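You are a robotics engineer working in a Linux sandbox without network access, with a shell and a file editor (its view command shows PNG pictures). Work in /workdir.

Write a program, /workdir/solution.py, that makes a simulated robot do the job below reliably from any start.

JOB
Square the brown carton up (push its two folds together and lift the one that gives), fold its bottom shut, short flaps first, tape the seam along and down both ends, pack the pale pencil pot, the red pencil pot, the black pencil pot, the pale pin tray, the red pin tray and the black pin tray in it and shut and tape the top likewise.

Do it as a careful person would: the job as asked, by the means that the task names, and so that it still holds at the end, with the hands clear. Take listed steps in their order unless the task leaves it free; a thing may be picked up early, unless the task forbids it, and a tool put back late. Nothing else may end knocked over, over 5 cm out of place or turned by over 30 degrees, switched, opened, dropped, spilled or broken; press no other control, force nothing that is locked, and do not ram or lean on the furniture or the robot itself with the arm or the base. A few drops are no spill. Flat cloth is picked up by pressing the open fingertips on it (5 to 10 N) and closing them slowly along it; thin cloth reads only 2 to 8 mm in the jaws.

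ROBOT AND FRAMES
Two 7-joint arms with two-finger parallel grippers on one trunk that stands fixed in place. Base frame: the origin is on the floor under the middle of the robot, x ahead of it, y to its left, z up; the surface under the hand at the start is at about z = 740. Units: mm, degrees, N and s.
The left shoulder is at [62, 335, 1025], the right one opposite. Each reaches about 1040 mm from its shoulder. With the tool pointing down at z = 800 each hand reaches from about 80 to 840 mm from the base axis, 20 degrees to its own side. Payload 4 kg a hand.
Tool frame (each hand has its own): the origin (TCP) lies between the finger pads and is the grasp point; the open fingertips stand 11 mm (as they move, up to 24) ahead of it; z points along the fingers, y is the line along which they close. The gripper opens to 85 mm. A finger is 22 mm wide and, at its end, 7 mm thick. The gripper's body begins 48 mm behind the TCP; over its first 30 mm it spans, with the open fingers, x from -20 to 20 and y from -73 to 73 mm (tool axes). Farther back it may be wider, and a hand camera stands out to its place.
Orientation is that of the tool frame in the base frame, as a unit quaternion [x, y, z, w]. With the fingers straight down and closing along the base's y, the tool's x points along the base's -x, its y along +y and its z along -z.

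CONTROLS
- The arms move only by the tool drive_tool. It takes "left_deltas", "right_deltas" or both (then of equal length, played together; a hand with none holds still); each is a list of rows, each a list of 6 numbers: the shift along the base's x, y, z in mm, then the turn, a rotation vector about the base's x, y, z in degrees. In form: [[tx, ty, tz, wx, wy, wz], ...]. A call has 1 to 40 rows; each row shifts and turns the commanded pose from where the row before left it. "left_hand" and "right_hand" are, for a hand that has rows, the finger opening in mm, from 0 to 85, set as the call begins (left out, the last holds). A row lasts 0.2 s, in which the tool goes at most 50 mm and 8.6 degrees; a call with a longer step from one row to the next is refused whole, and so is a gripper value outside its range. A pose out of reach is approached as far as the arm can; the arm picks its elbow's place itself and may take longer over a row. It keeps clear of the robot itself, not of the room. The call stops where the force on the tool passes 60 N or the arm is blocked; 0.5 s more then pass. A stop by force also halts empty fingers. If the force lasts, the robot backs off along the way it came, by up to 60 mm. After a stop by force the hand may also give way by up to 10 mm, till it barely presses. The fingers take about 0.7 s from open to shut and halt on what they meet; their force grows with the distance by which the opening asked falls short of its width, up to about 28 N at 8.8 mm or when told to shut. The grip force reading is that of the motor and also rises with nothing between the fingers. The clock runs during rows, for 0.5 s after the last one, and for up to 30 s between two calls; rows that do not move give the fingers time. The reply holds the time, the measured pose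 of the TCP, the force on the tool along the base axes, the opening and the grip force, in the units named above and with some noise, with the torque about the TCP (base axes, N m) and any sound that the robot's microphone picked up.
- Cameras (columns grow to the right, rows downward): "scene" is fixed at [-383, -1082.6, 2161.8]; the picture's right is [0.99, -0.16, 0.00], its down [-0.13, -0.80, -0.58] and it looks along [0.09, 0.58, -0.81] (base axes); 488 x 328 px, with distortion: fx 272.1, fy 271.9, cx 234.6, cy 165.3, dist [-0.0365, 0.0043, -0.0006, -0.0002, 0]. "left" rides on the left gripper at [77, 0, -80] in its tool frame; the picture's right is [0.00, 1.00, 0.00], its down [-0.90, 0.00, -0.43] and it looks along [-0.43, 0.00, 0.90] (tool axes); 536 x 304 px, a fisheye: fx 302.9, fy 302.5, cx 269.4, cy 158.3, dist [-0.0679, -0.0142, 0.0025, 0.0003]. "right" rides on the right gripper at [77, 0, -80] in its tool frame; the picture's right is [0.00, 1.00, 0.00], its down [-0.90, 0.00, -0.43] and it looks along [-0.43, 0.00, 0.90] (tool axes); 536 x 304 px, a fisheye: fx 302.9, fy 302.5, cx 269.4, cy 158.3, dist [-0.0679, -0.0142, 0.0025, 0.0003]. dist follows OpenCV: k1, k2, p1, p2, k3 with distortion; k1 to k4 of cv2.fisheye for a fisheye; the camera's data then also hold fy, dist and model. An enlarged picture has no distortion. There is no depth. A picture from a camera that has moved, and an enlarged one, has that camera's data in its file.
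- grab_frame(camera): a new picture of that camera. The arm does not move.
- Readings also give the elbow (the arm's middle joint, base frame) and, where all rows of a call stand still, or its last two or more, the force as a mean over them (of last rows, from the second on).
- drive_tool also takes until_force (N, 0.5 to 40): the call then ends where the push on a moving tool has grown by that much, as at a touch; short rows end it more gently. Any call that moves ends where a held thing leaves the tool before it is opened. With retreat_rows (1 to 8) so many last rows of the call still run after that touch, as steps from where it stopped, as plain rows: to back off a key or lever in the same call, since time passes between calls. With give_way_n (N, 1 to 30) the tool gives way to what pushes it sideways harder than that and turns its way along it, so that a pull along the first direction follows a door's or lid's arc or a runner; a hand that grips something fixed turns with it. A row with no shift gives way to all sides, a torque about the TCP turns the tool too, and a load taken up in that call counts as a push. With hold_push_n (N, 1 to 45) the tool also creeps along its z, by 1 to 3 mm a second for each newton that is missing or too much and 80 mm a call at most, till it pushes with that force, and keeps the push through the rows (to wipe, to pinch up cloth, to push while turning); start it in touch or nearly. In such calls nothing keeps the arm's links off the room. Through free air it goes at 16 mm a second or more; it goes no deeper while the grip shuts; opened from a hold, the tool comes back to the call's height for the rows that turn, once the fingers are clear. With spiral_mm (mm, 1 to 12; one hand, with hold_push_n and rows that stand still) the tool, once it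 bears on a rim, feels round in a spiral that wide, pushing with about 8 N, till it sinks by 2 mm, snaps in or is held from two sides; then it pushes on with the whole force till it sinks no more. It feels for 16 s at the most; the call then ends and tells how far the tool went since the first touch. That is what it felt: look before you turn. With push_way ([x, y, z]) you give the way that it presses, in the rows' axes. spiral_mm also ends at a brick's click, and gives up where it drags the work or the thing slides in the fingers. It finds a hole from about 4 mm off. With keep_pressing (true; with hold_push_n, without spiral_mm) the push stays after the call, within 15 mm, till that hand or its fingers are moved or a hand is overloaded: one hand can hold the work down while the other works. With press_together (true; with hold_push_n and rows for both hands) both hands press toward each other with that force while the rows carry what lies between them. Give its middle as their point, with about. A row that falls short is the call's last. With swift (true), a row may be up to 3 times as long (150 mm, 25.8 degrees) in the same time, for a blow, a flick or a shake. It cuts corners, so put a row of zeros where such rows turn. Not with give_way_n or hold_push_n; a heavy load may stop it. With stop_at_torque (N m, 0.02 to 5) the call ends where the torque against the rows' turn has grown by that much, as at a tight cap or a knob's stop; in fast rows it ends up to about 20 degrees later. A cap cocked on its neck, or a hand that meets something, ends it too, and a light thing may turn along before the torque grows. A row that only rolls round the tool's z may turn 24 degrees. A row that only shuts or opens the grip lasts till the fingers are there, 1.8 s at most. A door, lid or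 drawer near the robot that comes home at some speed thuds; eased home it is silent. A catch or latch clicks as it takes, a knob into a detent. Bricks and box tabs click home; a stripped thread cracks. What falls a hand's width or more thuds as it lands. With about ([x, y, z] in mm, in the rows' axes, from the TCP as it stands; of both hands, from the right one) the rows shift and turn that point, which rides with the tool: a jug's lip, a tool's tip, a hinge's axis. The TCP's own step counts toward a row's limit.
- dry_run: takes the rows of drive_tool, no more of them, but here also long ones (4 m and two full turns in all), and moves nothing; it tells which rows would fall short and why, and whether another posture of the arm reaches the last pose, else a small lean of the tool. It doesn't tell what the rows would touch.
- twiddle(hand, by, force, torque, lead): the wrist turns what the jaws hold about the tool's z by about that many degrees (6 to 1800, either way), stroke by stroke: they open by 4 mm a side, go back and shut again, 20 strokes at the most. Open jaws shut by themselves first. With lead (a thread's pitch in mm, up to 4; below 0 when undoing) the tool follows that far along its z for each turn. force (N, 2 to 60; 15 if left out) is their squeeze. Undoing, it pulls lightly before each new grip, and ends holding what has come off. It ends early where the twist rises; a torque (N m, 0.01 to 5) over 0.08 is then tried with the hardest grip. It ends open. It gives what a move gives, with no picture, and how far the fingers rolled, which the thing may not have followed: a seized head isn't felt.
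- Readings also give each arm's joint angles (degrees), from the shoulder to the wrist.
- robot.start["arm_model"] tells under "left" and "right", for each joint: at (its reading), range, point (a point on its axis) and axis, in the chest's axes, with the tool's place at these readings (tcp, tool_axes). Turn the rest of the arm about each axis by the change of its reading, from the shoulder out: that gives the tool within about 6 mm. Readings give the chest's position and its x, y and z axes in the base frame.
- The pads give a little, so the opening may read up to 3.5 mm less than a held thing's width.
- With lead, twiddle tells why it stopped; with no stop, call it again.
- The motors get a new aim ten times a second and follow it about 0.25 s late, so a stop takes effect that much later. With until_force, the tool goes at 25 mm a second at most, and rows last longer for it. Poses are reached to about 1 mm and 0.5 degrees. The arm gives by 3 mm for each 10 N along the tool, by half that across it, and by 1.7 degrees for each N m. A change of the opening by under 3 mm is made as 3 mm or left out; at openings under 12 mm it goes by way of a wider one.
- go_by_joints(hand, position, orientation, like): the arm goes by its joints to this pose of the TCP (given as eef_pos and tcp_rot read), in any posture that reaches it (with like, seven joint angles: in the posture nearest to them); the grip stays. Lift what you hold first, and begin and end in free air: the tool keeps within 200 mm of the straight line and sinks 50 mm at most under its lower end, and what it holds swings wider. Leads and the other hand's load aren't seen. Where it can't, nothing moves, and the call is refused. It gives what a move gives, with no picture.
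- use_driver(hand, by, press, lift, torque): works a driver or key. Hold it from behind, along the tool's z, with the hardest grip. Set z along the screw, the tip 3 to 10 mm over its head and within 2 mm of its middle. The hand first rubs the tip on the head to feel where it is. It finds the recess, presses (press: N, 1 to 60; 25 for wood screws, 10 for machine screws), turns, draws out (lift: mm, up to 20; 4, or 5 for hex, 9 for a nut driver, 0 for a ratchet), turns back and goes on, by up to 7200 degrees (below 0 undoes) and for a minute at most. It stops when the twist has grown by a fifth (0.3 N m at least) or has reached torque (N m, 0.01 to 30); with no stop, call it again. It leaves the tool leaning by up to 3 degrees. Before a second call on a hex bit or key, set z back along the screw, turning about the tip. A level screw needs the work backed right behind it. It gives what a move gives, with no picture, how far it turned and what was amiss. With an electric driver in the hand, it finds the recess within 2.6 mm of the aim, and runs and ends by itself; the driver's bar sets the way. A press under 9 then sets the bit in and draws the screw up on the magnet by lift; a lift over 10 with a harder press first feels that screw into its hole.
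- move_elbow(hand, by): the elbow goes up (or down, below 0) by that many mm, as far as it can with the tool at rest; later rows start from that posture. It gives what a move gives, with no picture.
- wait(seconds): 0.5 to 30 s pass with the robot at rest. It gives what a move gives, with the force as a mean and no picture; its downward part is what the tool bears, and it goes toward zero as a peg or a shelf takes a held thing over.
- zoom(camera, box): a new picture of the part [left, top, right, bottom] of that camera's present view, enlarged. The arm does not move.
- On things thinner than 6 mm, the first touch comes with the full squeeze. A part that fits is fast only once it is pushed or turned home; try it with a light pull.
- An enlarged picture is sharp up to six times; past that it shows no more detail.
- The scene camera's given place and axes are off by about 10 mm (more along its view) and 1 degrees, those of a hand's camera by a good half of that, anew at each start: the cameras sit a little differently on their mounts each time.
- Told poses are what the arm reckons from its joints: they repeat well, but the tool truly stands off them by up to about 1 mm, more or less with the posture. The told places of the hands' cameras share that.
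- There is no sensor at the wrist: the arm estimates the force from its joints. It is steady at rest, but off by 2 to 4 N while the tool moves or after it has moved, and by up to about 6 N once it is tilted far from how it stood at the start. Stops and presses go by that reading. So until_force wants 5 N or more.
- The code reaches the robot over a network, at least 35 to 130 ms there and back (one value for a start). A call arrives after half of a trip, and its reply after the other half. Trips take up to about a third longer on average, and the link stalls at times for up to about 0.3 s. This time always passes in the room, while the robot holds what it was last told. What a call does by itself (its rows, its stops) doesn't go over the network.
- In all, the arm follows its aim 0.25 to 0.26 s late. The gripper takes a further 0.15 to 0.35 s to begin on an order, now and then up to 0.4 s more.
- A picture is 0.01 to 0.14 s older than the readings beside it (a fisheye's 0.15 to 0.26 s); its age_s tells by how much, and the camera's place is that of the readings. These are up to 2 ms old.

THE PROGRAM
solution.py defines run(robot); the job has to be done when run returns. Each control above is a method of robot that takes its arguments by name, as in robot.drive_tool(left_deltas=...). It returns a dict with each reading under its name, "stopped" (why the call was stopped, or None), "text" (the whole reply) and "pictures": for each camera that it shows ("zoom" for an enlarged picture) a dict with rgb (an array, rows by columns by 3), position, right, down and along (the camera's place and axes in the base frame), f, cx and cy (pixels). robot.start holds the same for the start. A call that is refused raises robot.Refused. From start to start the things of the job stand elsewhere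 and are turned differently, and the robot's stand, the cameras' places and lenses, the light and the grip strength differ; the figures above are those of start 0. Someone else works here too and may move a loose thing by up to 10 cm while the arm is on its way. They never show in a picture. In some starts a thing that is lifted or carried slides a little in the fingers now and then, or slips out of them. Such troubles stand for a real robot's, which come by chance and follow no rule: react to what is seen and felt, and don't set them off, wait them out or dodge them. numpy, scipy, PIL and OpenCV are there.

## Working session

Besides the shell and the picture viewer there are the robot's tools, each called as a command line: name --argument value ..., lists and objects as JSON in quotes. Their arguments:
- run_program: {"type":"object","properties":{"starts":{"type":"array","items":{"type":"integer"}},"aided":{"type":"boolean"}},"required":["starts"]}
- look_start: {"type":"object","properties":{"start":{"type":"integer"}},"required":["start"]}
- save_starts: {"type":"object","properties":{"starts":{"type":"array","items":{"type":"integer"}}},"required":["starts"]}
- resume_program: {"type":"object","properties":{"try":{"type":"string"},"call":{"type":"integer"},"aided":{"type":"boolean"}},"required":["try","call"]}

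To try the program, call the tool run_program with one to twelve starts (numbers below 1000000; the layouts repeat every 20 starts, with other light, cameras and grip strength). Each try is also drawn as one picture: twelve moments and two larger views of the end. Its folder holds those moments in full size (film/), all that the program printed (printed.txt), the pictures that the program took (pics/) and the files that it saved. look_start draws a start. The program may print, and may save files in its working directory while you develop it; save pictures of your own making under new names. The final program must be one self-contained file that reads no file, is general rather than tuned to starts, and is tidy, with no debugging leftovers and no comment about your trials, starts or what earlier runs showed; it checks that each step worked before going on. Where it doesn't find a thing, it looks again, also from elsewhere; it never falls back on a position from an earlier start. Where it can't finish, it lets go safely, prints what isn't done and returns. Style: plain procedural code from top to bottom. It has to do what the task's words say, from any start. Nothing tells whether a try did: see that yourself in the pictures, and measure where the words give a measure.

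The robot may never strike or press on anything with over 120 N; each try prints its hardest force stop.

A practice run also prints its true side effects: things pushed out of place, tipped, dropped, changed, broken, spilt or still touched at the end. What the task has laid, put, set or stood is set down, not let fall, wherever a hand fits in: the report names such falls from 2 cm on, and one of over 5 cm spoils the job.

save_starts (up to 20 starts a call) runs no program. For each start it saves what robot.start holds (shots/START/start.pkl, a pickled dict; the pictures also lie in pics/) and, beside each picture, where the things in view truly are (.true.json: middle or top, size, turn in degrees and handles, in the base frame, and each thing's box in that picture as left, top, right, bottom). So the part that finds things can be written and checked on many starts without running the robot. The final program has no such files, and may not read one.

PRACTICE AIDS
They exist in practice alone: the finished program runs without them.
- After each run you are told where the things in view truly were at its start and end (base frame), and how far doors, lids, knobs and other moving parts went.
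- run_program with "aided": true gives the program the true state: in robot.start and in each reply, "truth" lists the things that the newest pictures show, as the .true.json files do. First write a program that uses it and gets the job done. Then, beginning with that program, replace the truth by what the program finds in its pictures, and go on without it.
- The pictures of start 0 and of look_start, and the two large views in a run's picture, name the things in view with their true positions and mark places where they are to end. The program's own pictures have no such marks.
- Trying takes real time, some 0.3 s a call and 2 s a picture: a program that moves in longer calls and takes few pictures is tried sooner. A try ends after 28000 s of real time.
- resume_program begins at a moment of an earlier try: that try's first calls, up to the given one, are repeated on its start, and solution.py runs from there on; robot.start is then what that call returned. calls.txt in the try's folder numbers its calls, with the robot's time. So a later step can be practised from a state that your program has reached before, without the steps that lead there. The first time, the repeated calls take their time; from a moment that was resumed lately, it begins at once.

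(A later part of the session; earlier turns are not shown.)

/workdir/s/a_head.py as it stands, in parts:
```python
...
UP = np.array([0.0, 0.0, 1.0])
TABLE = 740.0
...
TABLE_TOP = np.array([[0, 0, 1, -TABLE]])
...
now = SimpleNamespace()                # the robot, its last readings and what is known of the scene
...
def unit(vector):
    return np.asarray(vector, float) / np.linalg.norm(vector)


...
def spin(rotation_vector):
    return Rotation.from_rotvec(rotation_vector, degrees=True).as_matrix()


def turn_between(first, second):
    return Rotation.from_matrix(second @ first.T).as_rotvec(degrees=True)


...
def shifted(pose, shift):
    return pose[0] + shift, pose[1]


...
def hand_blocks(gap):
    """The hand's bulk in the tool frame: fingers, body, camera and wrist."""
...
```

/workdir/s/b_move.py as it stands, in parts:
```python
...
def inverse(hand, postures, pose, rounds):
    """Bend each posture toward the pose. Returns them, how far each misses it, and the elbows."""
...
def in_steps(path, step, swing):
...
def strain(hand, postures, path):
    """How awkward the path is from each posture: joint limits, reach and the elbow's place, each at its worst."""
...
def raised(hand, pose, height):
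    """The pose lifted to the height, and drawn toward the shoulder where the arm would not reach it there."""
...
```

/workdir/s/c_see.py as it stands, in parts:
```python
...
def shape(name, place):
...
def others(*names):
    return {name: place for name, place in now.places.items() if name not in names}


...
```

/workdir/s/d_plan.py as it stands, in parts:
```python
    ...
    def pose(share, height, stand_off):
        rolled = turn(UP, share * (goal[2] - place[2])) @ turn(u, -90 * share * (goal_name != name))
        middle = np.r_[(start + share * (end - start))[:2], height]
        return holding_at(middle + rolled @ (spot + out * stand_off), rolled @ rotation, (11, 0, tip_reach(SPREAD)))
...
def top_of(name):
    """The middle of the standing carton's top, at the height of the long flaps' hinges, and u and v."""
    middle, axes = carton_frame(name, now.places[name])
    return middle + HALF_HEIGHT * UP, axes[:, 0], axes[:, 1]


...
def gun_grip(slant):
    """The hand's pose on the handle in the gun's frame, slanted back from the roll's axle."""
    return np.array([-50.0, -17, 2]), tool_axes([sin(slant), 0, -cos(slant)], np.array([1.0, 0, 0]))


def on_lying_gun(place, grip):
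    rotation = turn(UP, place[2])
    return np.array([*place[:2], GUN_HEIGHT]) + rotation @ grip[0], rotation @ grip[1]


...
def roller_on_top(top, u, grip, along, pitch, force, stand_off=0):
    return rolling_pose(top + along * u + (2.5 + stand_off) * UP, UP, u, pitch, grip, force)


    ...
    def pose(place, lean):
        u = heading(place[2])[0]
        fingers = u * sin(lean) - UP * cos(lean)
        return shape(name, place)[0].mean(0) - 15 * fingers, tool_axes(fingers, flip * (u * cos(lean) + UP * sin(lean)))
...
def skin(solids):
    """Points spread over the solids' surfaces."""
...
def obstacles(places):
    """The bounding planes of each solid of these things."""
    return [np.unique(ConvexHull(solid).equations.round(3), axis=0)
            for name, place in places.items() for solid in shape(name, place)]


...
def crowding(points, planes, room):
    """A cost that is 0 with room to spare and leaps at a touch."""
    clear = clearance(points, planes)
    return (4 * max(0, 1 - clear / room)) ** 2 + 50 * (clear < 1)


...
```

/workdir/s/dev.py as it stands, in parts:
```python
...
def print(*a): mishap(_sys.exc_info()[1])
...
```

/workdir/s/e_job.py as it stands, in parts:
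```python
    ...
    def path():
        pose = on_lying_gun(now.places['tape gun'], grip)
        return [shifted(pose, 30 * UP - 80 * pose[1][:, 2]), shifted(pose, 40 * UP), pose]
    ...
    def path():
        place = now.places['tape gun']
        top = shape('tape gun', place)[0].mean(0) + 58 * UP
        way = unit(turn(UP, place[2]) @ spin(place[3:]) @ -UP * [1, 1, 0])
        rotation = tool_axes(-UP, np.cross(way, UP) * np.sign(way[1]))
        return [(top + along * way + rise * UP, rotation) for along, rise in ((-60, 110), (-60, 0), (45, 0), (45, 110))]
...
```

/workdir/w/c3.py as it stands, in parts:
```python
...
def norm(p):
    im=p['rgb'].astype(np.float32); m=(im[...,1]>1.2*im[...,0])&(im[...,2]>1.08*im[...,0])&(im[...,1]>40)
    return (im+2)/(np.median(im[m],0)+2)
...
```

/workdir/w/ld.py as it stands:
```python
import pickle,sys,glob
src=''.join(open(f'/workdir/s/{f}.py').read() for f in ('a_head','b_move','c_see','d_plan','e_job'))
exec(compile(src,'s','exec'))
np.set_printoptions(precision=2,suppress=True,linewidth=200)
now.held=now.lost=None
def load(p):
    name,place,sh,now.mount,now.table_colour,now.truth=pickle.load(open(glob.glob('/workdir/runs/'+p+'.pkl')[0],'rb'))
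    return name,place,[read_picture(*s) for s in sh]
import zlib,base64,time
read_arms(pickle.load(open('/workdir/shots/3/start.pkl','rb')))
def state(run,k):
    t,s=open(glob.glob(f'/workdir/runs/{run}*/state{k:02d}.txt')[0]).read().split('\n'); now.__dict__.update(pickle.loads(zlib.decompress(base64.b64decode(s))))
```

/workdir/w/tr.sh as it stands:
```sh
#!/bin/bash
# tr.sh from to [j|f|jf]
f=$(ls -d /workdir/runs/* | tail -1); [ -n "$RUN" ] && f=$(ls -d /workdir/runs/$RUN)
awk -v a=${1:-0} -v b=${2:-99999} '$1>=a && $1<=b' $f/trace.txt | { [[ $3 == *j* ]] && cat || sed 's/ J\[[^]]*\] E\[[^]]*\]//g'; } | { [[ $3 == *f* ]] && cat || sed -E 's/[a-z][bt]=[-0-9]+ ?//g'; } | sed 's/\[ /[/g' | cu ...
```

```bash
cd /workdir; RUN=074_start6 w/tr.sh 300 345 j; echo; RUN=074_start6 w/tr.sh 1205 1345 j;  grep -n -A22 "^!! 1236" runs/074_start6/log.txt | cut -c1-200
```

```text
300.4 lay_tape:57 R[461 -35 1061] F[0 2 -3] g22 J[75 36 13 84 -130 -86 -61] E[131 -94 1366] |lw=88 [382 -277 869] y-90 t90 [461 -83 1041] y-93 t90 heard: rip
301.6 lay_tape:57 R[462 -36 1060] F[-1 4 -3] g22 J[74 35 13 84 -130 -85 -61] E[131 -96 1367] |lw=88 [382 -277 869] y-90 t90 [462 -84 1040] y-93 t90
304.1 lay_tape:58 R[461 -36 1022] F[-1 4 -3] g22 J[74 38 13 88 -130 -82 -66] E[135 -81 1355] |lw=88 [382 -278 869] y-90 t90 [461 -84 1002] y-92 t90 heard: rip
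307.1 lay_tape:59 R[464 15 1050] F[-1 -5 -4] g22 J[73 33 10 81 -135 -78 -69] E[134 -112 1377] |lw=88 [382 -278 869] y-90 t90 [463 -25 1016] y-94 t90 heard: snap
308.9 lay_tape:61 L[533 -204 980] F[-1 -1 -4] g0 J[22 67 -38 30 -12 84 -27] E[419 190 1195] |lw=88 [381 -276 869] y-90 t90 [464 -25 1016] y-94 t90
310.4 lay_tape:62 L[533 -54 1141] F[0 -2 -1] g0 J[8 53 -43 31 -14 101 -29] E[390 289 1282] |lw=88 [381 -276 869] y-90 t90 [464 -25 1016] y-94 t90
311.9 lay_tape:63 R[464 7 1137] F[0 -4 -3] g22 J[74 31 12 70 -135 -90 -55] E[127 -121 1384] |lw=88 [381 -276 869] y-90 t90 [463 -36 1108] y-94 t90
321.6 carry_gun:3 R[449 -511 1149] F[-1 -2 -5] g22 J[66 -46 58 106 -142 -58 -16] E[-57 -607 1319] |lw=88 [381 -276 869] y-90 t90 [450 -517 1097] y94 t89
330.1 carry_gun:3 R[534 -585 863] F[0 -1 -5] g22 J[83 -96 79 116 -88 -54 175] E[20 -748 990] |lw=88 [381 -276 869] y-90 t90 [578 -556 862] y14 t2
331.6 withdraw:7 L[534 -54 1180] F[0 1 -1] g0 J[13 55 -42 15 -14 112 -34] E[396 257 1268] |lw=88 [381 -276 869] y-90 t90 [578 -556 862] y14 t2
332.6 withdraw:8 L[534 -54 1180] F[-1 1 0] g0 J[13 55 -42 15 -14 112 -34] E[396 258 1268] |lw=88 [381 -276 869] y-90 t90 [578 -556 862] y14 t2
334.2 withdraw:7 R[535 -584 904] F[2 -2 -4] g22 J[84 -91 75 115 -93 -55 174] E[23 -749 1021] |lw=88 [381 -276 869] y-90 t90 [578 -555 902] y14 t2
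336.6 withdraw:8 R[534 -584 1090] F[0 -2 -5] g22 J[89 -77 54 100 -109 -72 175] E[59 -739 1123] |lw=88 [381 -276 869] y-90 t90 [578 -555 1089] y15 t2
337.4 stand_by:4 L[534 -54 1180] F[-1 1 -1] g0 J[13 55 -42 15 -14 112 -34] E[396 258 1268] |lw=88 [381 -276 869] y-90 t90 [578 -555 1089] y14 t2
342.4 go_by_joints:3 L[340 700 1100] F[-1 -1 -1] g0 J[-60 21 -10 70 4 88 50] E[132 464 1417] |[381 -276 869] y-90 t90 [578 -555 1089] y15 t2
343.6 stand_by:4 L[340 700 1100] F[-1 -2 -1] g0 J[-60 21 -10 70 4 88 50] E[132 464 1417] |[381 -276 869] y-90 t90 [578 -555 1089] y15 t2

1205.3 lay_tape:57 R[399 -56 978] F[-2 4 -5] g22 J[86 29 13 117 -117 -64 -80] E[81 -127 1393] |lw=88 [563 -255 790] y-70 t90 [417 -101 959] y-71 t89 heard: rip
1207.9 lay_tape:58 R[399 -56 940] F[-3 5 -4] g22 J[87 34 14 119 -115 -60 -87] E[80 -93 1372] |lw=88 [563 -255 790] y-70 t90 [417 -101 921] y-71 t90 heard: rip, snap, rip
1211.1 lay_tape:59 R[383 -9 970] F[0 -2 -2] g22 J[84 24 11 115 -121 -55 -85] E[82 -157 1408] |lw=88 [563 -255 790] y-70 t90 [397 -47 937] y-73 t89 heard: snap
1212.8 lay_tape:61 L[525 -186 904] F[0 0 -4] g0 J[24 52 -13 72 -46 50 -13] E[365 203 1286] |lw=88 [562 -251 790] y-69 t90 [397 -47 937] y-73 t89
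1214.4 lay_tape:62 L[524 -35 1064] F[1 -1 -2] g0 J[9 34 -12 75 -42 71 -15] E[292 298 1374] |lw=88 [562 -251 790] y-69 t90 [397 -47 937] y-73 t89
1215.8 lay_tape:63 R[385 -17 1057] F[0 -3 -5] g22 J[84 18 10 107 -125 -68 -69] E[78 -200 1424] |lw=88 [562 -251 790] y-69 t90 [401 -57 1028] y-72 t89
1225.5 carry_gun:3 R[557 -492 1149] F[0 -1 -3] g22 J[92 -50 74 86 -144 -66 8] E[83 -650 1297] |lw=88 [562 -251 790] y-69 t90 [561 -501 1098] y118 t89
1227.4 carry_gun:3 R[562 -506 1067] F[2 -2 -5] g22 J[92 -57 79 95 -140 -58 8] E[82 -679 1259] |lw=88 [562 -251 790] y-69 t90 [565 -513 1016] y117 t89
1235.8 carry_gun:3 R[537 -587 862] F[0 -1 -4] g22 J[83 -95 79 115 -88 -53 175] E[21 -748 994] |lw=88 [562 -251 790] y-69 t90 [580 -558 861] y14 t3
1237.4 withdraw:7 L[525 -36 1103] F[0 0 -4] g0 J[10 33 -12 70 -42 75 -20] E[284 298 1380] |[562 -251 790] y-69 t90 [580 -558 861] y14 t3
1238.3 withdraw:8 L[525 -36 1103] F[0 0 -4] g0 J[10 33 -12 70 -42 75 -20] E[284 298 1380] |[562 -251 790] y-69 t90 [580 -558 861] y14 t3
1239.9 withdraw:7 R[537 -587 902] F[1 -2 -4] g22 J[84 -91 75 114 -93 -55 174] E[25 -749 1023] |[562 -251 790] y-69 t90 [580 -558 901] y14 t3
1242.3 withdraw:8 R[537 -587 1090] F[0 -2 -5] g22 J[89 -77 55 99 -110 -72 175] E[61 -739 1124] |lw=88 [562 -251 790] y-69 t90 [580 -558 1089] y14 t3
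1243.1 stand_by:4 L[525 -36 1103] F[0 -1 -4] g0 J[10 33 -12 70 -42 75 -20] E[284 298 1380] |lw=88 [562 -251 790] y-69 t90 [580 -558 1089] y14 t3
1247.5 stand_by:4 L[339 700 1100] F[0 -1 -1] g0 J[-45 20 12 72 -4 88 57] E[160 440 1418] |[562 -251 790] y-69 t90 [580 -558 1089] y14 t3
1250.5 carry_gun:3 R[536 -585 942] F[0 -2 -2] g22 J[94 -102 52 112 -88 -81 175] E[93 -741 939] |[562 -251 790] y-69 t90 [579 -554 941] y16 t2
1252.4 put_back:4 R[534 -586 1091] F[-1 -2 -6] g22 J[96 -85 43 99 -101 -86 174] E[113 -745 1066] |[562 -251 790] y-69 t90 [576 -556 1090] y16 t2
1259.3 put_back:7 R[533 -586 935] F[1 0 -4] g22 J[91 -101 56 112 -90 -77 176] E[75 -744 948] |[562 -251 790] y-69 t90 [576 -555 933] y16 t1
1260.5 put_back:7 R[534 -585 923] F[0 0 -4] g22 J[90 -102 58 114 -89 -75 175] E[68 -743 945] |[562 -251 790] y-69 t90 [576 -555 921] y16 t2
1262.9 put_back:9 R[534 -585 923] F[0 0 0] g42 J[90 -102 58 113 -89 -75 175] E[68 -743 945] |[562 -251 790] y-69 t90 heard: thud
1265.0 stand_by:4 R[534 -586 1089] F[1 -1 -1] g42 J[94 -83 47 99 -104 -82 174] E[94 -746 1082] |[562 -251 790] y-69 t90
1283.0 go_by_joints:3 R[340 -700 1100] F[1 -1 2] g42 J[86 -36 104 72 -146 -96 -154] E[57 -569 1371] | [562 -251 790] y-69 t90
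1284.1 stand_by:4 R[341 -700 1099] F[0 0 2] g42 J[86 -36 104 72 -146 -96 -154] E[57 -570 1371] | [562 -251 790] y-69 t90
1284.9 shoot_from:2 L[339 700 1100] F[-1 0 0] g0 J[-45 20 12 72 -4 88 57] E[160 440 1418] R[341 -700 1099] F[0 0 2] g42 J[86 -36 104 72 -146 -96 -154] E[57 -570 1371] | [562 -251 790] y-69 t90
1294.1 go_by_joints:3 L[369 -151 1107] F[1 0 -3] g0 J[74 17 3 86 32 54 -111] E[100 212 1427] |lw=88 [562 -251 790] y-69 t90
1306.8 go_by_joints:3 R[478 -453 1106] F[1 -2 1] g42 J[-32 19 13 84 -39 91 62] E[175 -409 1422] |lw=88 [562 -251 790] y-69 t90
1308.0 shoot_from:2 L[369 -151 1106] F[1 -1 0] g82 J[74 17 3 87 32 53 -112] E[100 215 1428] R[478 -454 1106] F[0 0 0] g85 J[-32 19 13 84 -39 90 63] E[173 -408 1423] |lw=88 [562 -251 790] y-69 t90
1309.0 shoot_from:5 L[369 -152 1106] F[0 -1 -2] g85 J[74 17 3 87 32 53 -111] E[100 215 1428] R[478 -454 1106] F[0 0 0] g85 J[-32 19 13 84 -39 91 63] E[173 -408 1423] |lw=88 [562 -251 790] y-69 t90
1310.8 stand_by:4 L[369 -152 1106] F[0 -1 -2] g85 J[74 17 3 87 32 53 -111] E[100 215 1428] |lw=88 [562 -251 790] y-69 t90
1315.6 stand_by:4 L[341 700 1100] F[-1 -1 -1] g85 J[85 -41 95 72 41 101 20] E[50 601 1347] |[562 -251 790] y-69 t90
1316.4 shoot_from:2 R[478 -454 1106] F[2 0 -1] g85 J[-32 19 13 84 -39 91 63] E[173 -408 1423] |[562 -251 790] y-69 t90
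1318.2 shoot_from:2 R[491 -584 1095] F[0 -2 -1] g85 J[-28 12 18 90 -27 64 54] E[138 -378 1436] |[562 -251 790] y-69 t90
1319.2 shoot_from:5 R[491 -584 1095] F[0 -2 -1] g85 J[-28 12 18 90 -27 64 54] E[138 -378 1436] |[562 -251 790] y-69 t90
1329.3 shoot_from:2 R[491 -584 1095] F[0 -2 -1] g85 J[-28 12 18 90 -27 64 54] E[138 -378 1436] |[562 -251 790] y-69 t90
1331.3 go_by_joints:3 R[427 -521 1211] F[0 0 0] g85 J[-49 -8 -7 94 -21 65 48] E[15 -286 1441] |[562 -251 790] y-69 t90
1332.5 shoot_from:2 R[428 -521 1211] F[0 0 -1] g85 J[-49 -8 -7 94 -21 65 48] E[15 -286 1441] |[562 -251 790] y-69 t90
1333.4 shoot_from:5 R[428 -521 1211] F[0 0 -1] g85 J[-49 -8 -7 94 -21 65 48] E[15 -286 1441] |[562 -251 790] y-69 t90
1335.2 shoot_from:5 R[547 -640 1161] F[0 -1 0] g85 J[-45 34 -6 43 -17 97 36] E[219 -499 1376] |[562 -251 790] y-69 t90
1340.2 shoot_from:2 L[341 700 1100] F[-1 -1 -1] g85 J[85 -41 94 72 41 101 20] E[50 601 1347] R[546 -640 1162] F[1 -1 0] g85 J[-45 33 -6 43 -17 97 36] E[219 -498 1376] |[562 -251 790] y-69 t90
1344.2 shoot_from:2 L[422 116 1075] F[0 -1 0] g85 J[128 -13 86 104 18 58 25] E[124 395 1436] R[422 -375 1073] F[0 -4 1] g85 J[-44 -1 -22 106 -18 64 100] E[49 -328 1445] |lw=88 [562 -251 790] y-69 t90
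151:!! 1236 tape_seam:1626>lay_tape:1621>put_gun_down:1373>carry_gun:1369>move:305 the right hand did not get where it should right hand out of reach, approached as far as the arm can: row 37 (row 37:
152-  1248 height [  89  -77   55   99 -110  -72  175] 974.90 
153-  1309 upright carton [ 486 -281  -69   -1   88   88   47   83   90   90   90   90] 0.92 err [-0.8  1.1  0. ] lb=90 bb=90 lt=90 bt=90 ft=90 rt=90 lw=88
154-  1309 upright carton [ 486 -281  -69   -1   90   90   83   83   90   90   90   90] 0.97 err [-0.8  1.1  0. ] lb=90 bb=90 lt=90 bt=90 ft=90 rt=90 lw=88
155-  1319 tape gun [ 535.7 -550.4  -84.3] 0.70 err [   3.7   70.6 -163.3]
156-  1319 tape gun [ 532.4 -622.1   78.1  180.    -0.    -0. ] 0.82 err [ 0.4 -1.1 -0.9]
157-  1319 tape gun [ 539.6 -625.1   65.2   90.    -5.     5. ] 0.20 err [  7.6  -4.1 -13.8]
158-  1319 tape gun [ 557.7 -609.2   60.   -89.   -16.   -16. ] 0.16 err [ 25.7  11.8 -19. ]
159-  1335 tape gun [ 536.1 -623.2   59.6] 0.32 err [  4.1  -2.2 -19.4]
160-  1335 tape gun [ 532.1 -621.8   78.3  180.    -0.     0.1] 0.68 err [ 0.1 -0.8 -0.7]
161-  1335 tape gun [ 523.2 -620.3   73.6   90.    -5.     5. ] 0.31 err [-8.8  0.7 -5.4]
162-  1335 tape gun [ 559.4 -509.   110.1  -89.   -16.   -16. ] 0.21 err [ 27.4 112.   31.1]
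163-  1354 tape gun [ 534.9 -548.3  -84.4] 0.52 
164-  1354 tape gun [ 531.  -620.9   78.1  179.9   -0.     0. ] 0.91 
165-  1354 tape gun [ 583.4 -589.2  -57.3   90.    -5.     5. ] 0.22 
166-  1354 tape gun [ 519.2 -580.8   78.8  -89.   -16.   -16. ] 0.28 
167-  1382 tape gun [ 530.1 -621.2   78.9  179.9    0.     0.1] 0.94 err [-1.9 -0.2 -0.1]
168-  1427 tape gun [ 496.3 -449.5 -138.1] 0.35 
169-  1427 tape gun [ 528.5 -473.9  -81.8  180.    -0.    -0. ] 0.02 
170-  1427 tape gun [ 436.6 -445.4 -143.8   90.    -5.     5. ] 0.26 
171-  1427 tape gun [ 520.7 -502.1  -94.3  -89.   -16.   -16. ] 0.01 
172-  1442 tape gun [ 548.6 -411.3  -82.4] 0.03 
173-  1442 tape gun [ 515.2 -410.8  -87.5  180.    -0.    -0. ] 0.02 
```

```bash
cd /workdir; RUN=074_start6 w/tr.sh 1370 1420 j | sed 's/|.*t90//'; RUN=074_start6 w/tr.sh 1140 1170 j | sed 's/|lw=88//'; ls runs/074_start6 | tail -30 | tr '\n' ' '
```

```text
1373.2 go_by_joints:3 L[340 700 1100] F[2 0 -1] g85 J[-41 21 18 71 -6 88 58] E[170 434 1417] 
1374.4 stand_by:4 L[340 700 1100] F[0 0 0] g85 J[-42 21 18 71 -7 89 59] E[171 436 1417] 
1377.4 come_near:4 R[415 -363 1089] F[0 -2 1] g85 J[-49 -7 -27 108 -21 63 27] E[22 -295 1442] 
1382.0 come_near:4 R[488 -742 870] F[-1 -2 -2] g45 J[-44 45 -6 73 12 60 -68] E[271 -540 1322] 
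1387.3 turn_gun_over:5 R[488 -742 769] F[0 -1 1] g45 J[-44 53 -5 78 14 47 -70] E[300 -565 1279] 
1389.8 take:3 R[488 -743 769] F[1 -1 1] g22 J[-44 53 -5 78 14 47 -70] E[299 -565 1279] 
1398.4 turn_gun_over:7 R[604 -508 1086] F[-1 0 -5] g22 J[-32 42 -38 45 24 98 48] E[291 -481 1343]  [514 -567 986] y-137 t139
1400.5 turn_gun_over:7 R[618 -478 1086] F[0 -1 -5] g22 J[-28 44 -40 42 27 101 62] E[309 -472 1333]  [552 -559 982] y-120 t138
1404.7 turn_gun_over:8 R[618 -478 1021] F[0 -1 -4] g22 J[-32 44 -43 55 28 89 59] E[302 -491 1329]  [554 -555 911] y-120 t134
1413.3 turn_gun_over:10 R[477 -721 822] F[-1 -10 -5] g22 J[-62 54 -39 76 36 62 79] E[211 -632 1276]  [404 -820 745] y-118 t152
1415.2 turn_gun_over:10 R[479 -723 778] F[4 0 11] g22 J[-61 57 -36 77 38 57 77] E[227 -640 1255]  [398 -831 750] y-120 t173
1418.8 release_gun:2 R[478 -722 778] F[0 0 -1] g46 J[-61 58 -36 77 38 58 77] E[227 -641 1254]  heard: thud, thud
1143.5 carry_gun:3 R[592 -588 981] F[0 -2 -3] g22 J[104 -88 64 70 -123 -86 7] E[170 -736 1042]  [560 -252 790] y-70 t90 [589 -576 931] y112 t89
1145.1 lay_tape:32 R[592 -588 981] F[0 -1 -5] g22 J[100 -77 84 70 -143 -75 18] E[143 -731 1124]  [560 -252 790] y-70 t90 [590 -577 930] y112 t89
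1146.1 lay_tape:35 L[368 -150 1106] F[0 -1 -1] g85 J[46 20 -36 86 -131 -62 57] E[165 231 1420]  [560 -252 790] y-70 t90 [590 -576 930] y112 t89
1153.0 go_by_joints:3 L[462 -218 1090] F[0 -1 -1] g85 J[44 29 -8 70 -11 48 26] E[210 194 1394]  [560 -252 790] y-70 t90 [590 -577 930] y112 t89
1154.8 lay_tape:35 L[460 -217 946] F[0 0 -1] g80 J[41 36 -12 86 -13 26 32] E[250 172 1365]  [560 -252 790] y-70 t90 [590 -577 930] y112 t89
1159.6 lay_tape:38 L[461 -219 854] F[-3 3 19] g83 J[38 45 -16 92 -13 11 35] E[295 151 1324]  [560 -252 790] y-70 t90 [589 -576 930] y112 t89
1160.8 lay_tape:40 R[573 -540 934] F[0 -3 -5] g22 J[96 -80 87 86 -140 -63 14] E[115 -739 1108]  [560 -252 790] y-70 t90 [571 -529 883] y112 t89
1162.3 lay_tape:41 R[569 -528 934] F[1 0 -5] g22 J[96 -79 87 88 -140 -62 13] E[112 -739 1111]  [560 -252 790] y-70 t90 [567 -517 883] y112 t89
1164.7 lay_tape:42 R[564 -517 942] F[4 -8 -5] g22 J[94 -77 86 92 -139 -58 10] E[103 -737 1124]  [560 -252 790] y-70 t90 [563 -508 890] y111 t90 heard: rip
1167.5 lay_tape:43 R[564 -516 980] F[3 -8 -7] g22 J[95 -74 83 90 -141 -62 9] E[105 -731 1145]  [560 -252 790] y-70 t90 [563 -507 929] y111 t90 heard: rip
v134.pkl v134_upright_carton.png v135.pkl v135_upright_carton.png v136.pkl v136_tape_gun.png v137.pkl v137_tape_gun.png v138.pkl v138_tape_gun.png v139.pkl v139_tape_gun.png v140.pkl v140_tape_gun.png v141.pkl v141_tape_gun.png v142.pkl v142_tape_gun.png v143.pkl v143_tape_gun.png v144.pkl v144_tape_gun.png v145.pkl v145_tape_gun.png v146.pkl v146_tape_gun.png v147.pkl v147_tape_gun.png v148.pkl v148_tape_gun.png 
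```

```bash
cd /workdir; RUN=074_start6 w/tr.sh 1110 1143 j | sed 's/|.*t90//' | cut -c1-150; for s in 0 1 3 4 6 9 10 12 15 17 18 19; do echo "== $s"; grep -E "carry_gun" runs/074_start$s/trace.txt | sed 's/F\[[^]]*\]//; s/|.*//; s/carry_gun:3//' | awk '{printf "%s\n",$0}' | cut -c1-100 | head -5; done
```

```text
1110.2 shoot_from:5 L[368 -150 1106] F[-1 0 -2] g85 J[46 20 -36 86 -131 -62 57] E[165 231 1420] R[477 -452 1104] F[2 -1 0] g85 J[-55 20 -19 84 -30 84 
1113.8 come_near:4 R[477 -452 1104] F[2 -1 0] g85 J[-55 20 -19 84 -30 84 54] E[137 -449 1421] |lw=88
1125.8 go_by_joints:3 R[473 -603 1090] F[0 0 0] g85 J[66 -50 82 103 -160 -45 -140] E[-63 -626 1297] |lw=88
1128.0 come_near:4 R[474 -604 851] F[-2 -2 -1] g45 J[74 -68 110 119 -136 -16 -138] E[-34 -707 1188] |
1130.2 grip_gun:7 R[534 -585 810] F[-1 -3 0] g45 J[87 -68 120 116 -135 -5 -142] E[55 -719 1186] 
1133.2 grip_gun:10 R[534 -585 772] F[-1 -2 1] g45 J[89 -72 125 114 -133 -2 -140] E[68 -729 1160] 
1135.8 take:3 R[534 -585 771] F[-1 -1 1] g22 J[89 -72 125 114 -133 -2 -140] E[70 -728 1162] 
== 0
270.0  R[ 465 -656 1062]  g22 J[ 86 -83 56 78 -128 -91 -2] E[ 39 -747 1079] 
346.4  R[ 453 -566 1148]  g22 J[ 71 -52 66 94 -146 -68 5] E[ -37 -642 1290] 
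353.0  R[ 452 -734 853]  g22 J[ 72 -77 105 91 -152 -46 -110] E[ -52 -723 1125] 
903.9  R[ 536 -658 982]  g22 J[ 93 -89 63 75 -123 -84 4] E[ 89 -750 1039] 
978.6  R[ 518 -555 1150]  g22 J[ 80 -45 76 90 -151 -62 10] E[ 17 -622 1325] 
== 1
273.1  R[ 456 -659 1062]  g22 J[ 85 -84 55 78 -128 -91 -3] E[ 32 -747 1076] 
351.7  R[ 442 -570 1147]  g22 J[ 70 -52 65 95 -146 -68 4] E[ -47 -642 1286] 
360.8  R[ 553 -689 851]  g22 J[ 85 -85 95 85 -134 -50 -125] E[ 36 -748 1068] 
361.6  R[ 553 -689 851]  g22 J[ 85 -85 95 85 -134 -50 -125] E[ 37 -748 1068] 
1023.0  R[ 538 -657 983]  g22 J[ 94 -89 63 74 -122 -85 4] E[ 94 -749 1038] 
== 3
262.7  L[ 333 -193 1105]  g85 J[ 74 18 0 85 31 51 -106] E[ 101 206 1425] R[ 362 -640 1090] F[ 0 -2 -
364.5  R[ 454 -657 1063]  g22 J[ 84 -84 54 80 -127 -91 -4] E[ 28 -747 1073] 
444.3  R[ 443 -568 1149]  g22 J[ 70 -53 63 96 -144 -68 2] E[ -48 -646 1280] 
451.6  R[ 349 -636 853]  g22 J[ 53 -69 107 123 -144 -25 -124] E[-162 -651 1183] 
1180.2  R[ 489 -639 982]  g22 J[ 86 -90 61 85 -123 -83 -1] E[ 43 -751 1027] 
== 4
285.6  R[ 483 -644 1150]  g22 J[ 89 -76 52 71 -132 -91 -25] E[ 58 -737 1133] 
288.0  R[ 483 -656 1061]  g22 J[ 89 -85 53 77 -124 -92 -5] E[ 63 -749 1066] 
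369.7  R[ 468 -567 1147]  g22 J[ 75 -56 63 94 -140 -69 -1] E[ -18 -665 1268] 
378.7  R[ 480 -566 853]  g22 J[ 77 -102 75 127 -82 -60 170] E[ -22 -735 943] 
1251.7  R[ 372 -641 983]  g22 J[ 68 -92 58 103 -124 -81 -11] E[ -90 -723 1012] 
== 6
244.1  R[ 446 -599 1063]  g22 J[ 78 -82 55 99 -126 -77 -22] E[ -19 -738 1089] 
321.6  R[ 449 -511 1149]  g22 J[ 66 -46 58 106 -142 -58 -16] E[ -57 -607 1319] 
330.1  R[ 534 -585 863]  g22 J[ 83 -96 79 116 -88 -54 175] E[ 20 -748 990] 
346.9  R[ 535 -586 935]  g22 J[ 91 -102 55 113 -89 -77 176] E[ 78 -742 942] 
1143.5  R[ 592 -588 981]  g22 J[ 104 -88 64 70 -123 -86 7] E[ 170 -736 1042] 
== 9
280.6  L[ 335 -192 1105]  g85 J[ 74 18 -1 86 31 50 -105] E[ 102 208 1425] R[ 439 -593 847] F[-1 2 0]
360.8  R[ 453 -657 1090]  g22 J[ 86 -83 51 77 -128 -93 -6] E[ 37 -746 1083] 
361.9  R[ 452 -656 1061]  g22 J[ 85 -86 52 80 -125 -92 -6] E[ 34 -749 1061] 
442.2  R[ 441 -568 1148]  g22 J[ 71 -56 60 96 -140 -70 -2] E[ -45 -661 1263] 
449.9  R[ 439 -589 851]  g22 J[ 71 -61 115 127 -144 -7 -134] E[ -44 -680 1234] 
== 10
289.9  R[ 447 -659 1091]  g22 J[ 84 -82 52 78 -128 -92 -6] E[ 27 -744 1091] 
291.0  R[ 446 -659 1062]  g22 J[ 83 -85 54 81 -127 -91 -5] E[ 20 -747 1069] 
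369.4  R[ 436 -573 1150]  g22 J[ 70 -54 62 95 -143 -70 0] E[ -50 -650 1276] 
378.2  R[ 519 -576 854]  g22 J[ 81 -99 78 122 -81 -54 170] E[ 5 -743 966] 
1082.3  R[ 562 -585 983]  g22 J[ 99 -88 64 76 -125 -84 4] E[ 136 -744 1042] 
== 12
265.1  R[ 470 -655 1063]  g22 J[ 87 -84 55 77 -127 -92 -2] E[ 49 -748 1075] 
342.0  R[ 457 -567 1150]  g22 J[ 73 -54 64 93 -144 -69 4] E[ -31 -652 1280] 
351.1  R[ 396 -689 933]  g22 J[ 58 -64 97 113 -147 -32 -133] E[-132 -654 1212] 
352.8  R[ 395 -689 854]  g22 J[ 60 -70 107 115 -140 -24 -130] E[-125 -679 1171] 
1061.3  R[ 531 -658 983]  g22 J[ 93 -89 63 74 -124 -86 5] E[ 89 -750 1038] 
== 15
287.5  R[ 468 -658 1063]  g22 J[ 85 -83 56 79 -128 -89 -4] E[ 34 -746 1082] 
361.4  R[ 456 -572 1150]  g22 J[ 71 -53 64 95 -144 -66 1] E[ -41 -649 1281] 
370.3  R[ 410 -687 850]  g22 J[ 64 -103 74 123 -83 -62 173] E[-114 -703 936] 
966.1  R[ 505 -658 981]  g22 J[ 88 -90 63 80 -124 -84 3] E[ 57 -751 1034] 
1046.0  R[ 488 -556 1148]  g22 J[ 78 -55 64 94 -139 -67 -1] E[ -3 -666 1270] 
== 17
276.9  R[ 453 -658 1090]  g22 J[ 86 -82 51 78 -127 -93 -7] E[ 35 -746 1086] 
278.0  R[ 453 -658 1061]  g22 J[ 85 -86 52 82 -124 -92 -7] E[ 31 -748 1061] 
354.5  R[ 440 -572 1147]  g22 J[ 71 -57 59 97 -138 -71 -4] E[ -46 -663 1259] 
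361.9  R[ 433 -600 851]  g22 J[ 69 -66 111 122 -145 -16 -129] E[ -65 -689 1205] 
1206.5  R[ 643 -539 1001]  g22 J[ 116 -87 60 57 -122 -93 14] E[ 255 -702 1055] 
== 18
267.0  L[ 354 -189 1105]  g85 J[ 62 19 -13 85 35 51 -106] E[ 128 214 1423] R[ 502 -664 1040] F[-1 -3
== 19
253.5  R[ 448 -657 1062]  g22 J[ 82 -83 56 82 -129 -88 -4] E[ 13 -745 1081] 
330.2  R[ 440 -572 1149]  g22 J[ 68 -51 64 96 -146 -67 4] E[ -55 -634 1292] 
339.4  R[ 428 -737 853]  g22 J[ 67 -64 116 112 -151 -12 -131] E[ -73 -682 1213] 
359.8  R[ 424 -734 852]  g22 J[ 67 -64 115 114 -141 -11 -141] E[ -76 -679 1217] 
929.3  R[ 520 -656 984]  g22 J[ 91 -89 63 77 -123 -85 3] E[ 76 -750 1037] 
```

```bash
cd /workdir/w; grep height ../runs/074_start6/log.txt | head -4; cat > t6.py <<'EOF'
from ld import *
def st(run,k):
    t,s=open(f'/workdir/runs/{run}/state{k:02d}.txt').read().split('\n'); now.__dict__.update(pickle.loads(zlib.decompress(base64.b64decode(s))))
for run,J in (('074_start6',[66,-46,58,106,-142,-58,-16]),('074_start15',[71,-53,64,95,-144,-66,1]),('074_start9',[71,-56,60,96,-140,-70,-2])):
    st(run,5); name='inverted carton'; now.places[name][4:8]=90
    top,u,v=top_of(name); grip=gun_grip(50); pose=on_lying_gun(now.gun_parking,grip)
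    now.load=[(s-pose[0])@pose[1] for s in shape('tape gun',now.gun_parking)]
    start=roller_on_top(top,u,grip,170,100,0,35); path=[shifted(pose,r*UP) for r in (80,0)]
    planes, bulk = obstacles(others('tape gun')) + [TABLE_TOP], skin(now.load + hand_blocks(22))
    print(run,start[0],now.gun_parking,now.places[name][:3])
    for height in (860,1040,1150,1200):
        first, last = raised('right', start, height), raised('right', path[0], height)
        short = turn_between(first[1], last[1])
        for rv in (short, short - 360 * unit(short + 1e-6)):
            way=[(first[0] + share * (last[0] - first[0]), spin(share * rv) @ first[1]) for share in np.linspace(0, 1, 13)]
            p=np.array([J],float)
            for q in in_steps([start]+way+path,70,18): p=inverse('right',p,q,5)[0]
            print(height,round(np.linalg.norm(rv)),round((way[6][0][2]-TABLE)/25,1),round(crowding(np.vstack([bulk @ r.T + x for x, r in way]), planes, 40),1),round(strain('right',np.array([J],float),[start]+way+path)[0],1),p[0].round())
EOF
python3 t6.py
```

```text
  236 height [  89  -72  124  114 -132   -3 -141] 1000.82 
  312 height [  74   31   12   70 -135  -90  -55] 1142.35 
  322 height [  66  -46   58  106 -142  -58  -16] 1003.79 
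  344 height [  89  -77   54  100 -109  -72  175] 975.05 
074_start6 [ 450.05 -510.92 1149.27] [ 575.32 -554.04   17.7 ] [ 459.23 -274.85  -91.74]
860 159 10.6 9.9 23.4 [  89.  -71.  126.  115. -181.   -1.  -93.]
860 201 10.6 0 41.5 [  81. -104.   89.  115.  -80.  -47.  184.]
1040 159 14.2 0.0 35.0 [  89.  -71.  126.  115. -181.   -1.  -93.]
1040 201 14.2 0 70.5 [  83. -118.   74.  115.  -76.  -65.  188.]
1150 159 16.4 0 38.5 [  89.  -71.  126.  115. -180.   -1.  -93.]
1150 201 16.4 0 83.9 [  86. -122.   68.  115.  -74.  -71.  190.]
1200 159 18.4 0 38.6 [  89.  -71.  126.  115. -180.   -1.  -94.]
1200 201 18.4 0 91.0 [  87. -125.   65.  115.  -73.  -75.  190.]
074_start15 [ 458.34 -572.23 1149.27] [ 461.   -669.52    0.  ] [ 433.75 -337.26  -83.54]
860 177 10.6 3.7 30.4 [  68.  -71.  126.  122. -185.    3.  -87.]
860 183 10.6 0 55.4 [  61. -114.   81.  122.  -75.  -59.  182.]
1040 177 14.2 0 42.5 [  69.  -71.  126.  122. -184.    3.  -88.]
1040 183 14.2 0 87.7 [  65. -125.   67.  122.  -73.  -75.  187.]
1150 177 16.4 0 46.0 [  69.  -71.  126.  122. -183.    3.  -89.]
1150 183 16.4 0 101.3 [  68. -129.   61.  122.  -72.  -81.  189.]
1200 177 18.4 0 45.8 [  69.  -71.  126.  122. -182.    3.  -90.]
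1200 183 18.4 0 107.3 [  69. -131.   58.  122.  -71.  -84.  190.]
074_start9 [ 443.03 -570.06 1149.27] [ 481.93 -563.6    15.  ] [ 417.81 -335.16  -83.39]
860 167 10.6 10.7 16.9 [  75.  -71.  126.  125. -174.   -0.  -92.]
860 193 10.6 0 80.8 [  69. -121.   75.  125.  -79.  -69.  190.]
1040 167 14.2 0 32.9 [  75.  -71.  126.  125. -176.   -0.  -90.]
1040 193 14.2 0 113.1 [  75. -131.   60.  125.  -77.  -85.  193.]
1150 167 16.4 0 39.9 [  75.  -71.  126.  125. -177.   -0.  -89.]
1150 193 16.4 0 126.1 [  78. -135.   54.  125.  -76.  -91.  194.]
1200 167 18.4 0 41.9 [  75.  -71.  126.  125. -178.   -0.  -88.]
1200 193 18.4 0 132.7 [  80. -137.   50.  125.  -75.  -93.  195.]
```

```bash
cd /workdir; RUN=074_start19 w/tr.sh 339 344 j | cut -c1-200; grep -B2 "^!! 343" runs/074_start19/log.txt | cut -c1-200;  RUN=074_start12 w/tr.sh 1146 1152 j| cut -c1-200;  grep -B2 "^!! 1151" runs/074_start12/log.txt | cut -c1-200; echo; RUN=074_start3 w/tr.sh 585 603 j; grep -B4 -A6 "^!! 601" runs/074_start3/log.txt | cut -c1-170; echo; RUN=074_start6 w/tr.sh 495 528 j; grep -B6 "^!! 527" runs/074_start6/log.txt | cut -c1-170
```

```text
339.4 carry_gun:3 R[428 -737 853] F[0 1 -3] g22 J[67 -64 116 112 -151 -12 -131] E[-73 -682 1213] |lw=89 [340 -347 869] y-83 t90 [480 -722 851] y-1 t1
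340.9 put_gun_down:4 R[428 -737 789] F[1 -1 -3] g22 J[70 -70 123 113 -147 -5 -128] E[-60 -705 1175] |lw=89 [480 -721 786] y-1 t1
343.1 put_gun_down:5 R[428 -738 772] F[0 -1 2] g22 J[70 -72 124 112 -146 -4 -128] E[-60 -710 1160] |lw=89 [479 -722 770] y-1 t1
  330 height [  68  -51   64   96 -146  -67    4] 1004.21 
  339 grip [-1.3 -0.1 -0.3 -0.4  0.6 -0.2] 1.00 true centre [ 1.  -1.8  0.7] handle [ 1.4 -0.1  0.1]
!! 343 tape_seam:1626>lay_tape:1621>put_gun_down:1377>move:305 the right hand did not get where it should
1149.0 carry_gun:3 R[395 -691 850] F[-1 2 -2] g22 J[61 -67 112 116 -152 -20 -120] E[-112 -674 1195] |lw=89 [555 -323 790] y-79 t90 [445 -668 848] y8 t1
1150.6 put_gun_down:4 R[398 -693 794] F[-1 -2 20] g22 J[64 -72 118 115 -147 -14 -118] E[-103 -695 1157] |lw=89 [555 -323 790] y-79 t90 [454 -669 769] y9 t1
  1140 height [  82  -61   73   96 -134  -62    2] 965.46 
  1149 grip [-0.1  0.2  0.3 -0.5  0.7  0.5] 1.00 true centre [ 2.  -2.4  0.5] handle [ 1.5 -1.1 -0.5]
!! 1151 tape_seam:1626>lay_tape:1621>put_gun_down:1376>move:305 the right hand did not get where it should

589.7 carry:12 L[449 -158 848] F[-2 -4 0] g66 J[18 80 -47 126 6 -89 122] E[454 206 1105] R[504 -470 851] F[1 -3 -4] g66 J[-60 59 -13 93 130 -74 31] E[238 -645 1241] |lw=88 [474 -313 905] y-80 t180
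592.2 carry:15 L[457 -184 849] F[-4 10 -1] g68 J[20 80 -48 121 4 -86 122] E[450 192 1104] R[499 -448 850] F[3 -15 -5] g67 J[-60 58 -15 98 129 -69 33] E[233 -640 1250] |lw=89 [476 -315 906] y-81 t180
600.1 carry:15 L[444 -184 974] F[-4 12 -4] g67 J[10 42 -35 100 -72 28 100] E[337 288 1339] R[492 -447 981] F[2 -16 1] g68 J[-41 62 -36 47 176 -119 -85] E[334 -579 1224] |lw=89 [522 -305 981] y-80 t93
601.3 carry:15 L[445 -185 923] F[-4 12 -3] g67 J[8 50 -38 101 -79 24 113] E[375 292 1301] R[492 -447 930] F[3 -16 0] g67 J[-38 63 -24 51 170 -114 -76] E[351 -565 1218] |lw=89 [522 -306 931] y-81 t93
602.4 withdraw:5 L[436 -173 925] F[-3 -2 -1] g65 J[6 49 -40 104 -81 24 116] E[374 304 1304] R[492 -439 930] F[2 -3 0] g65 J[-38 62 -24 52 170 -113 -76] E[351 -562 1221] |lw=89 [490 -301 886] y-78 t132 STOP stopped in row 3 (left hand): the held thing left the 
  560 lying carton [ 476 -315  -80   -1   90   90   90   90    0    0    0    0] 0.44 err [ 1.7 -0.  -0.5] fb=90 lb=90 rb=90 ft=0 rt=-0 lt=0 lw=88
  560 inverted carton [ 440 -325  -79    0   90   90   90   90   -1    1    0   -1] 0.64 err [-33.9  -9.7  45.5] fb=90 lb=90 rb=90 ft=0 rt=-0 lt=0 lw=88
  583 lying carton [ 478 -313  -80   -1   -1   -1    0    1   90   90   89   90] 0.89 err [ 3.8  1.5 -0.5] lb=90 fb=90 bb=90 lt=0 rt=-0 ft=0 lw=88
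  592 carry  0.00 F [-3.5  9.8 -0.9] [  2.7 -14.8  -5. ]
!! 601 stand_upright:1467>carry:1451>move:305 the left hand did not get where it should
  633 lying carton [ 499 -295  -77   -3    2   -3   -3   -5   90   90   89   90] 0.36 err [12.2  8.2 32.9] lt=-0 rt=1 bt=1 ft=0 lw=89
  633 lying carton [ 511 -296  -90   -3    9   -1    3   11   90   90   90   90] 0.33 err [24.5  7.3 32.9] lt=-0 rt=1 bt=1 ft=0 lw=89
  633 upright carton [ 489 -302  -77   -1    1    3    0    1   90   90   90   90] 0.95 err [2.2 1.  0. ] lt=-0 rt=1 bt=1 ft=0 lw=89
  633 lying carton [ 454 -317  -77    5   90   90   91   87    0    0    0    2] 0.76 err [-32.3 -13.7  32.7] lt=-0 rt=1 bt=1 ft=0 lw=89
  633 inverted carton [ 489 -303  -77   -1   90   90   88   89    0    0   -1   -1] 0.86 err [ 2.3  0.5 79. ] lt=-0 rt=1 bt=1 ft=0 lw=89
  657 upright carton [ 487 -302  -77   -1   -2    2    1    2   90   90   90   90] 0.99 err [0.9 1.2 0. ] lb=90 rb=90 lt=-0 rt=1 bt=1 ft=0 lw=89

498.6 carry:12 L[436 -118 872] F[-1 -1 -1] g66 J[-3 58 -50 123 20 -28 69] E[415 355 1250] R[432 -435 872] F[0 -2 1] g66 J[-81 69 -23 116 122 -67 77] E[115 -718 1178] |lw=88 [381 -276 869] y-90 t90
500.4 carry:15 L[436 -144 870] F[-3 12 -2] g67 J[2 58 -49 120 18 -28 68] E[415 327 1251] R[433 -410 872] F[-1 -12 0] g67 J[-81 70 -24 120 119 -63 82] E[117 -720 1173] |lw=88 [382 -276 869] y-90 t90
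502.4 carry:15 L[437 -144 954] F[0 0 -2] g66 J[-2 47 -56 118 15 -16 62] E[364 352 1315] R[433 -410 955] F[1 -2 -1] g66 J[-82 56 -28 124 117 -67 74] E[101 -676 1261] |lw=88 [397 -279 944] y-86 t126 STOP stopped in row 5 (left hand): the held thing left the tool
509.8 carry:15 L[471 -149 864] F[0 -1 -3] g66 J[-14 91 -71 93 -12 20 40] E[465 443 1026] R[559 -386 867] F[-1 -1 1] g66 J[-28 63 -8 55 156 -99 -47] E[389 -508 1218] |lw=88 [425 -260 905] y-67 t180
511.1 carry:15 L[470 -148 848] F[1 -2 -1] g66 J[-14 92 -71 93 -11 20 42] E[465 443 1013] R[559 -386 852] F[-1 -2 0] g66 J[-27 64 -8 56 156 -97 -46] E[393 -508 1210] |lw=88 [425 -260 905] y-67 t180
512.9 carry:15 L[460 -118 849] F[1 -1 -3] g66 J[-19 92 -70 97 -10 20 42] E[456 473 1015] R[570 -416 852] F[-1 -1 -2] g66 J[-28 67 -7 48 156 -103 -46] E[398 -520 1188] |lw=88 [425 -260 905] y-67 t180
515.2 shoot_from:2 L[459 -118 1051] F[0 0 -4] g66 J[-20 68 -78 98 -20 26 26] E[420 473 1189] R[560 -411 1040] F[1 -2 -1] g66 J[-37 61 -44 36 175 -118 -71] E[347 -555 1234] |lw=88 [425 -260 905] y-67 t180
521.7 go_by_joints:3 L[397 -139 1106] F[-1 0 -1] g66 J[45 20 -31 86 -134 -58 62] E[161 236 1422] |lw=88 [425 -260 905] y-67 t180
525.2 go_by_joints:3 R[508 -441 1107] F[0 -1 -1] g66 J[-37 21 2 81 143 -87 -123] E[178 -424 1418] |lw=88 [425 -260 905] y-67 t180
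526.4 shoot_from:2 L[399 -139 1106] F[-2 0 -2] g85 J[45 20 -31 86 -135 -58 62] E[162 236 1422] R[508 -442 1107] F[1 0 0] g85 J[-36 21 2 81 143 -87 -124] E[178 -423 1418] |lw=88 [425 -260 905] y-67 t180
527.3 shoot_from:5 L[398 -139 1106] F[-2 0 -2] g85 J[45 20 -31 86 -135 -58 62] E[162 236 1422] R[508 -442 1106] F[1 0 0] g85 J[-36 21 2 81 143 -87 -124] E[178 -423 1418] |lw=88 [425 -260 905] y-67 t180
  511 carry  0.00 F [ 0.9 -1.5 -1.1] [-1.3 -2.4 -0.2]
  513 carry  0.00 F [ 1.1 -1.  -2.7] [-0.7 -0.8 -1.5]
  527 lying carton [ 427 -259  -67   -2    0   -2  -12   -2   90   90   89   89] 0.98 err [ 1.4  2.8 -0.5] fb=90 lb=90 rb=90 bb=90 ft=-0 lt=0 rt=-0 lw=88
  527 upright carton [ 397 -275  -67    0    0   10    0    1   90   90   90   90] 0.97 err [-28.6 -13.1 -33.5] fb=90 lb=90 rb=90 bb=90 ft=-0 lt=0 rt=-0 lw=88
  527 lying carton [ 415 -264  -67   -2   90   90   90   90    0    0    0    0] 0.19 err [-11.3  -2.2  -0.5] fb=90 lb=90 rb=90 bb=90 ft=-0 lt=0 rt=-0 lw=88
  527 inverted carton [ 422 -335  -68    5   90   90   90   89    0    0    0    0] 0.69 err [ -4.5 -73.2  45.5] fb=90 lb=90 rb=90 bb=90 ft=-0 lt=0 rt=-0 lw=88
!! 527 stand_upright:1466>carry:1454 the carton has not come along
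```

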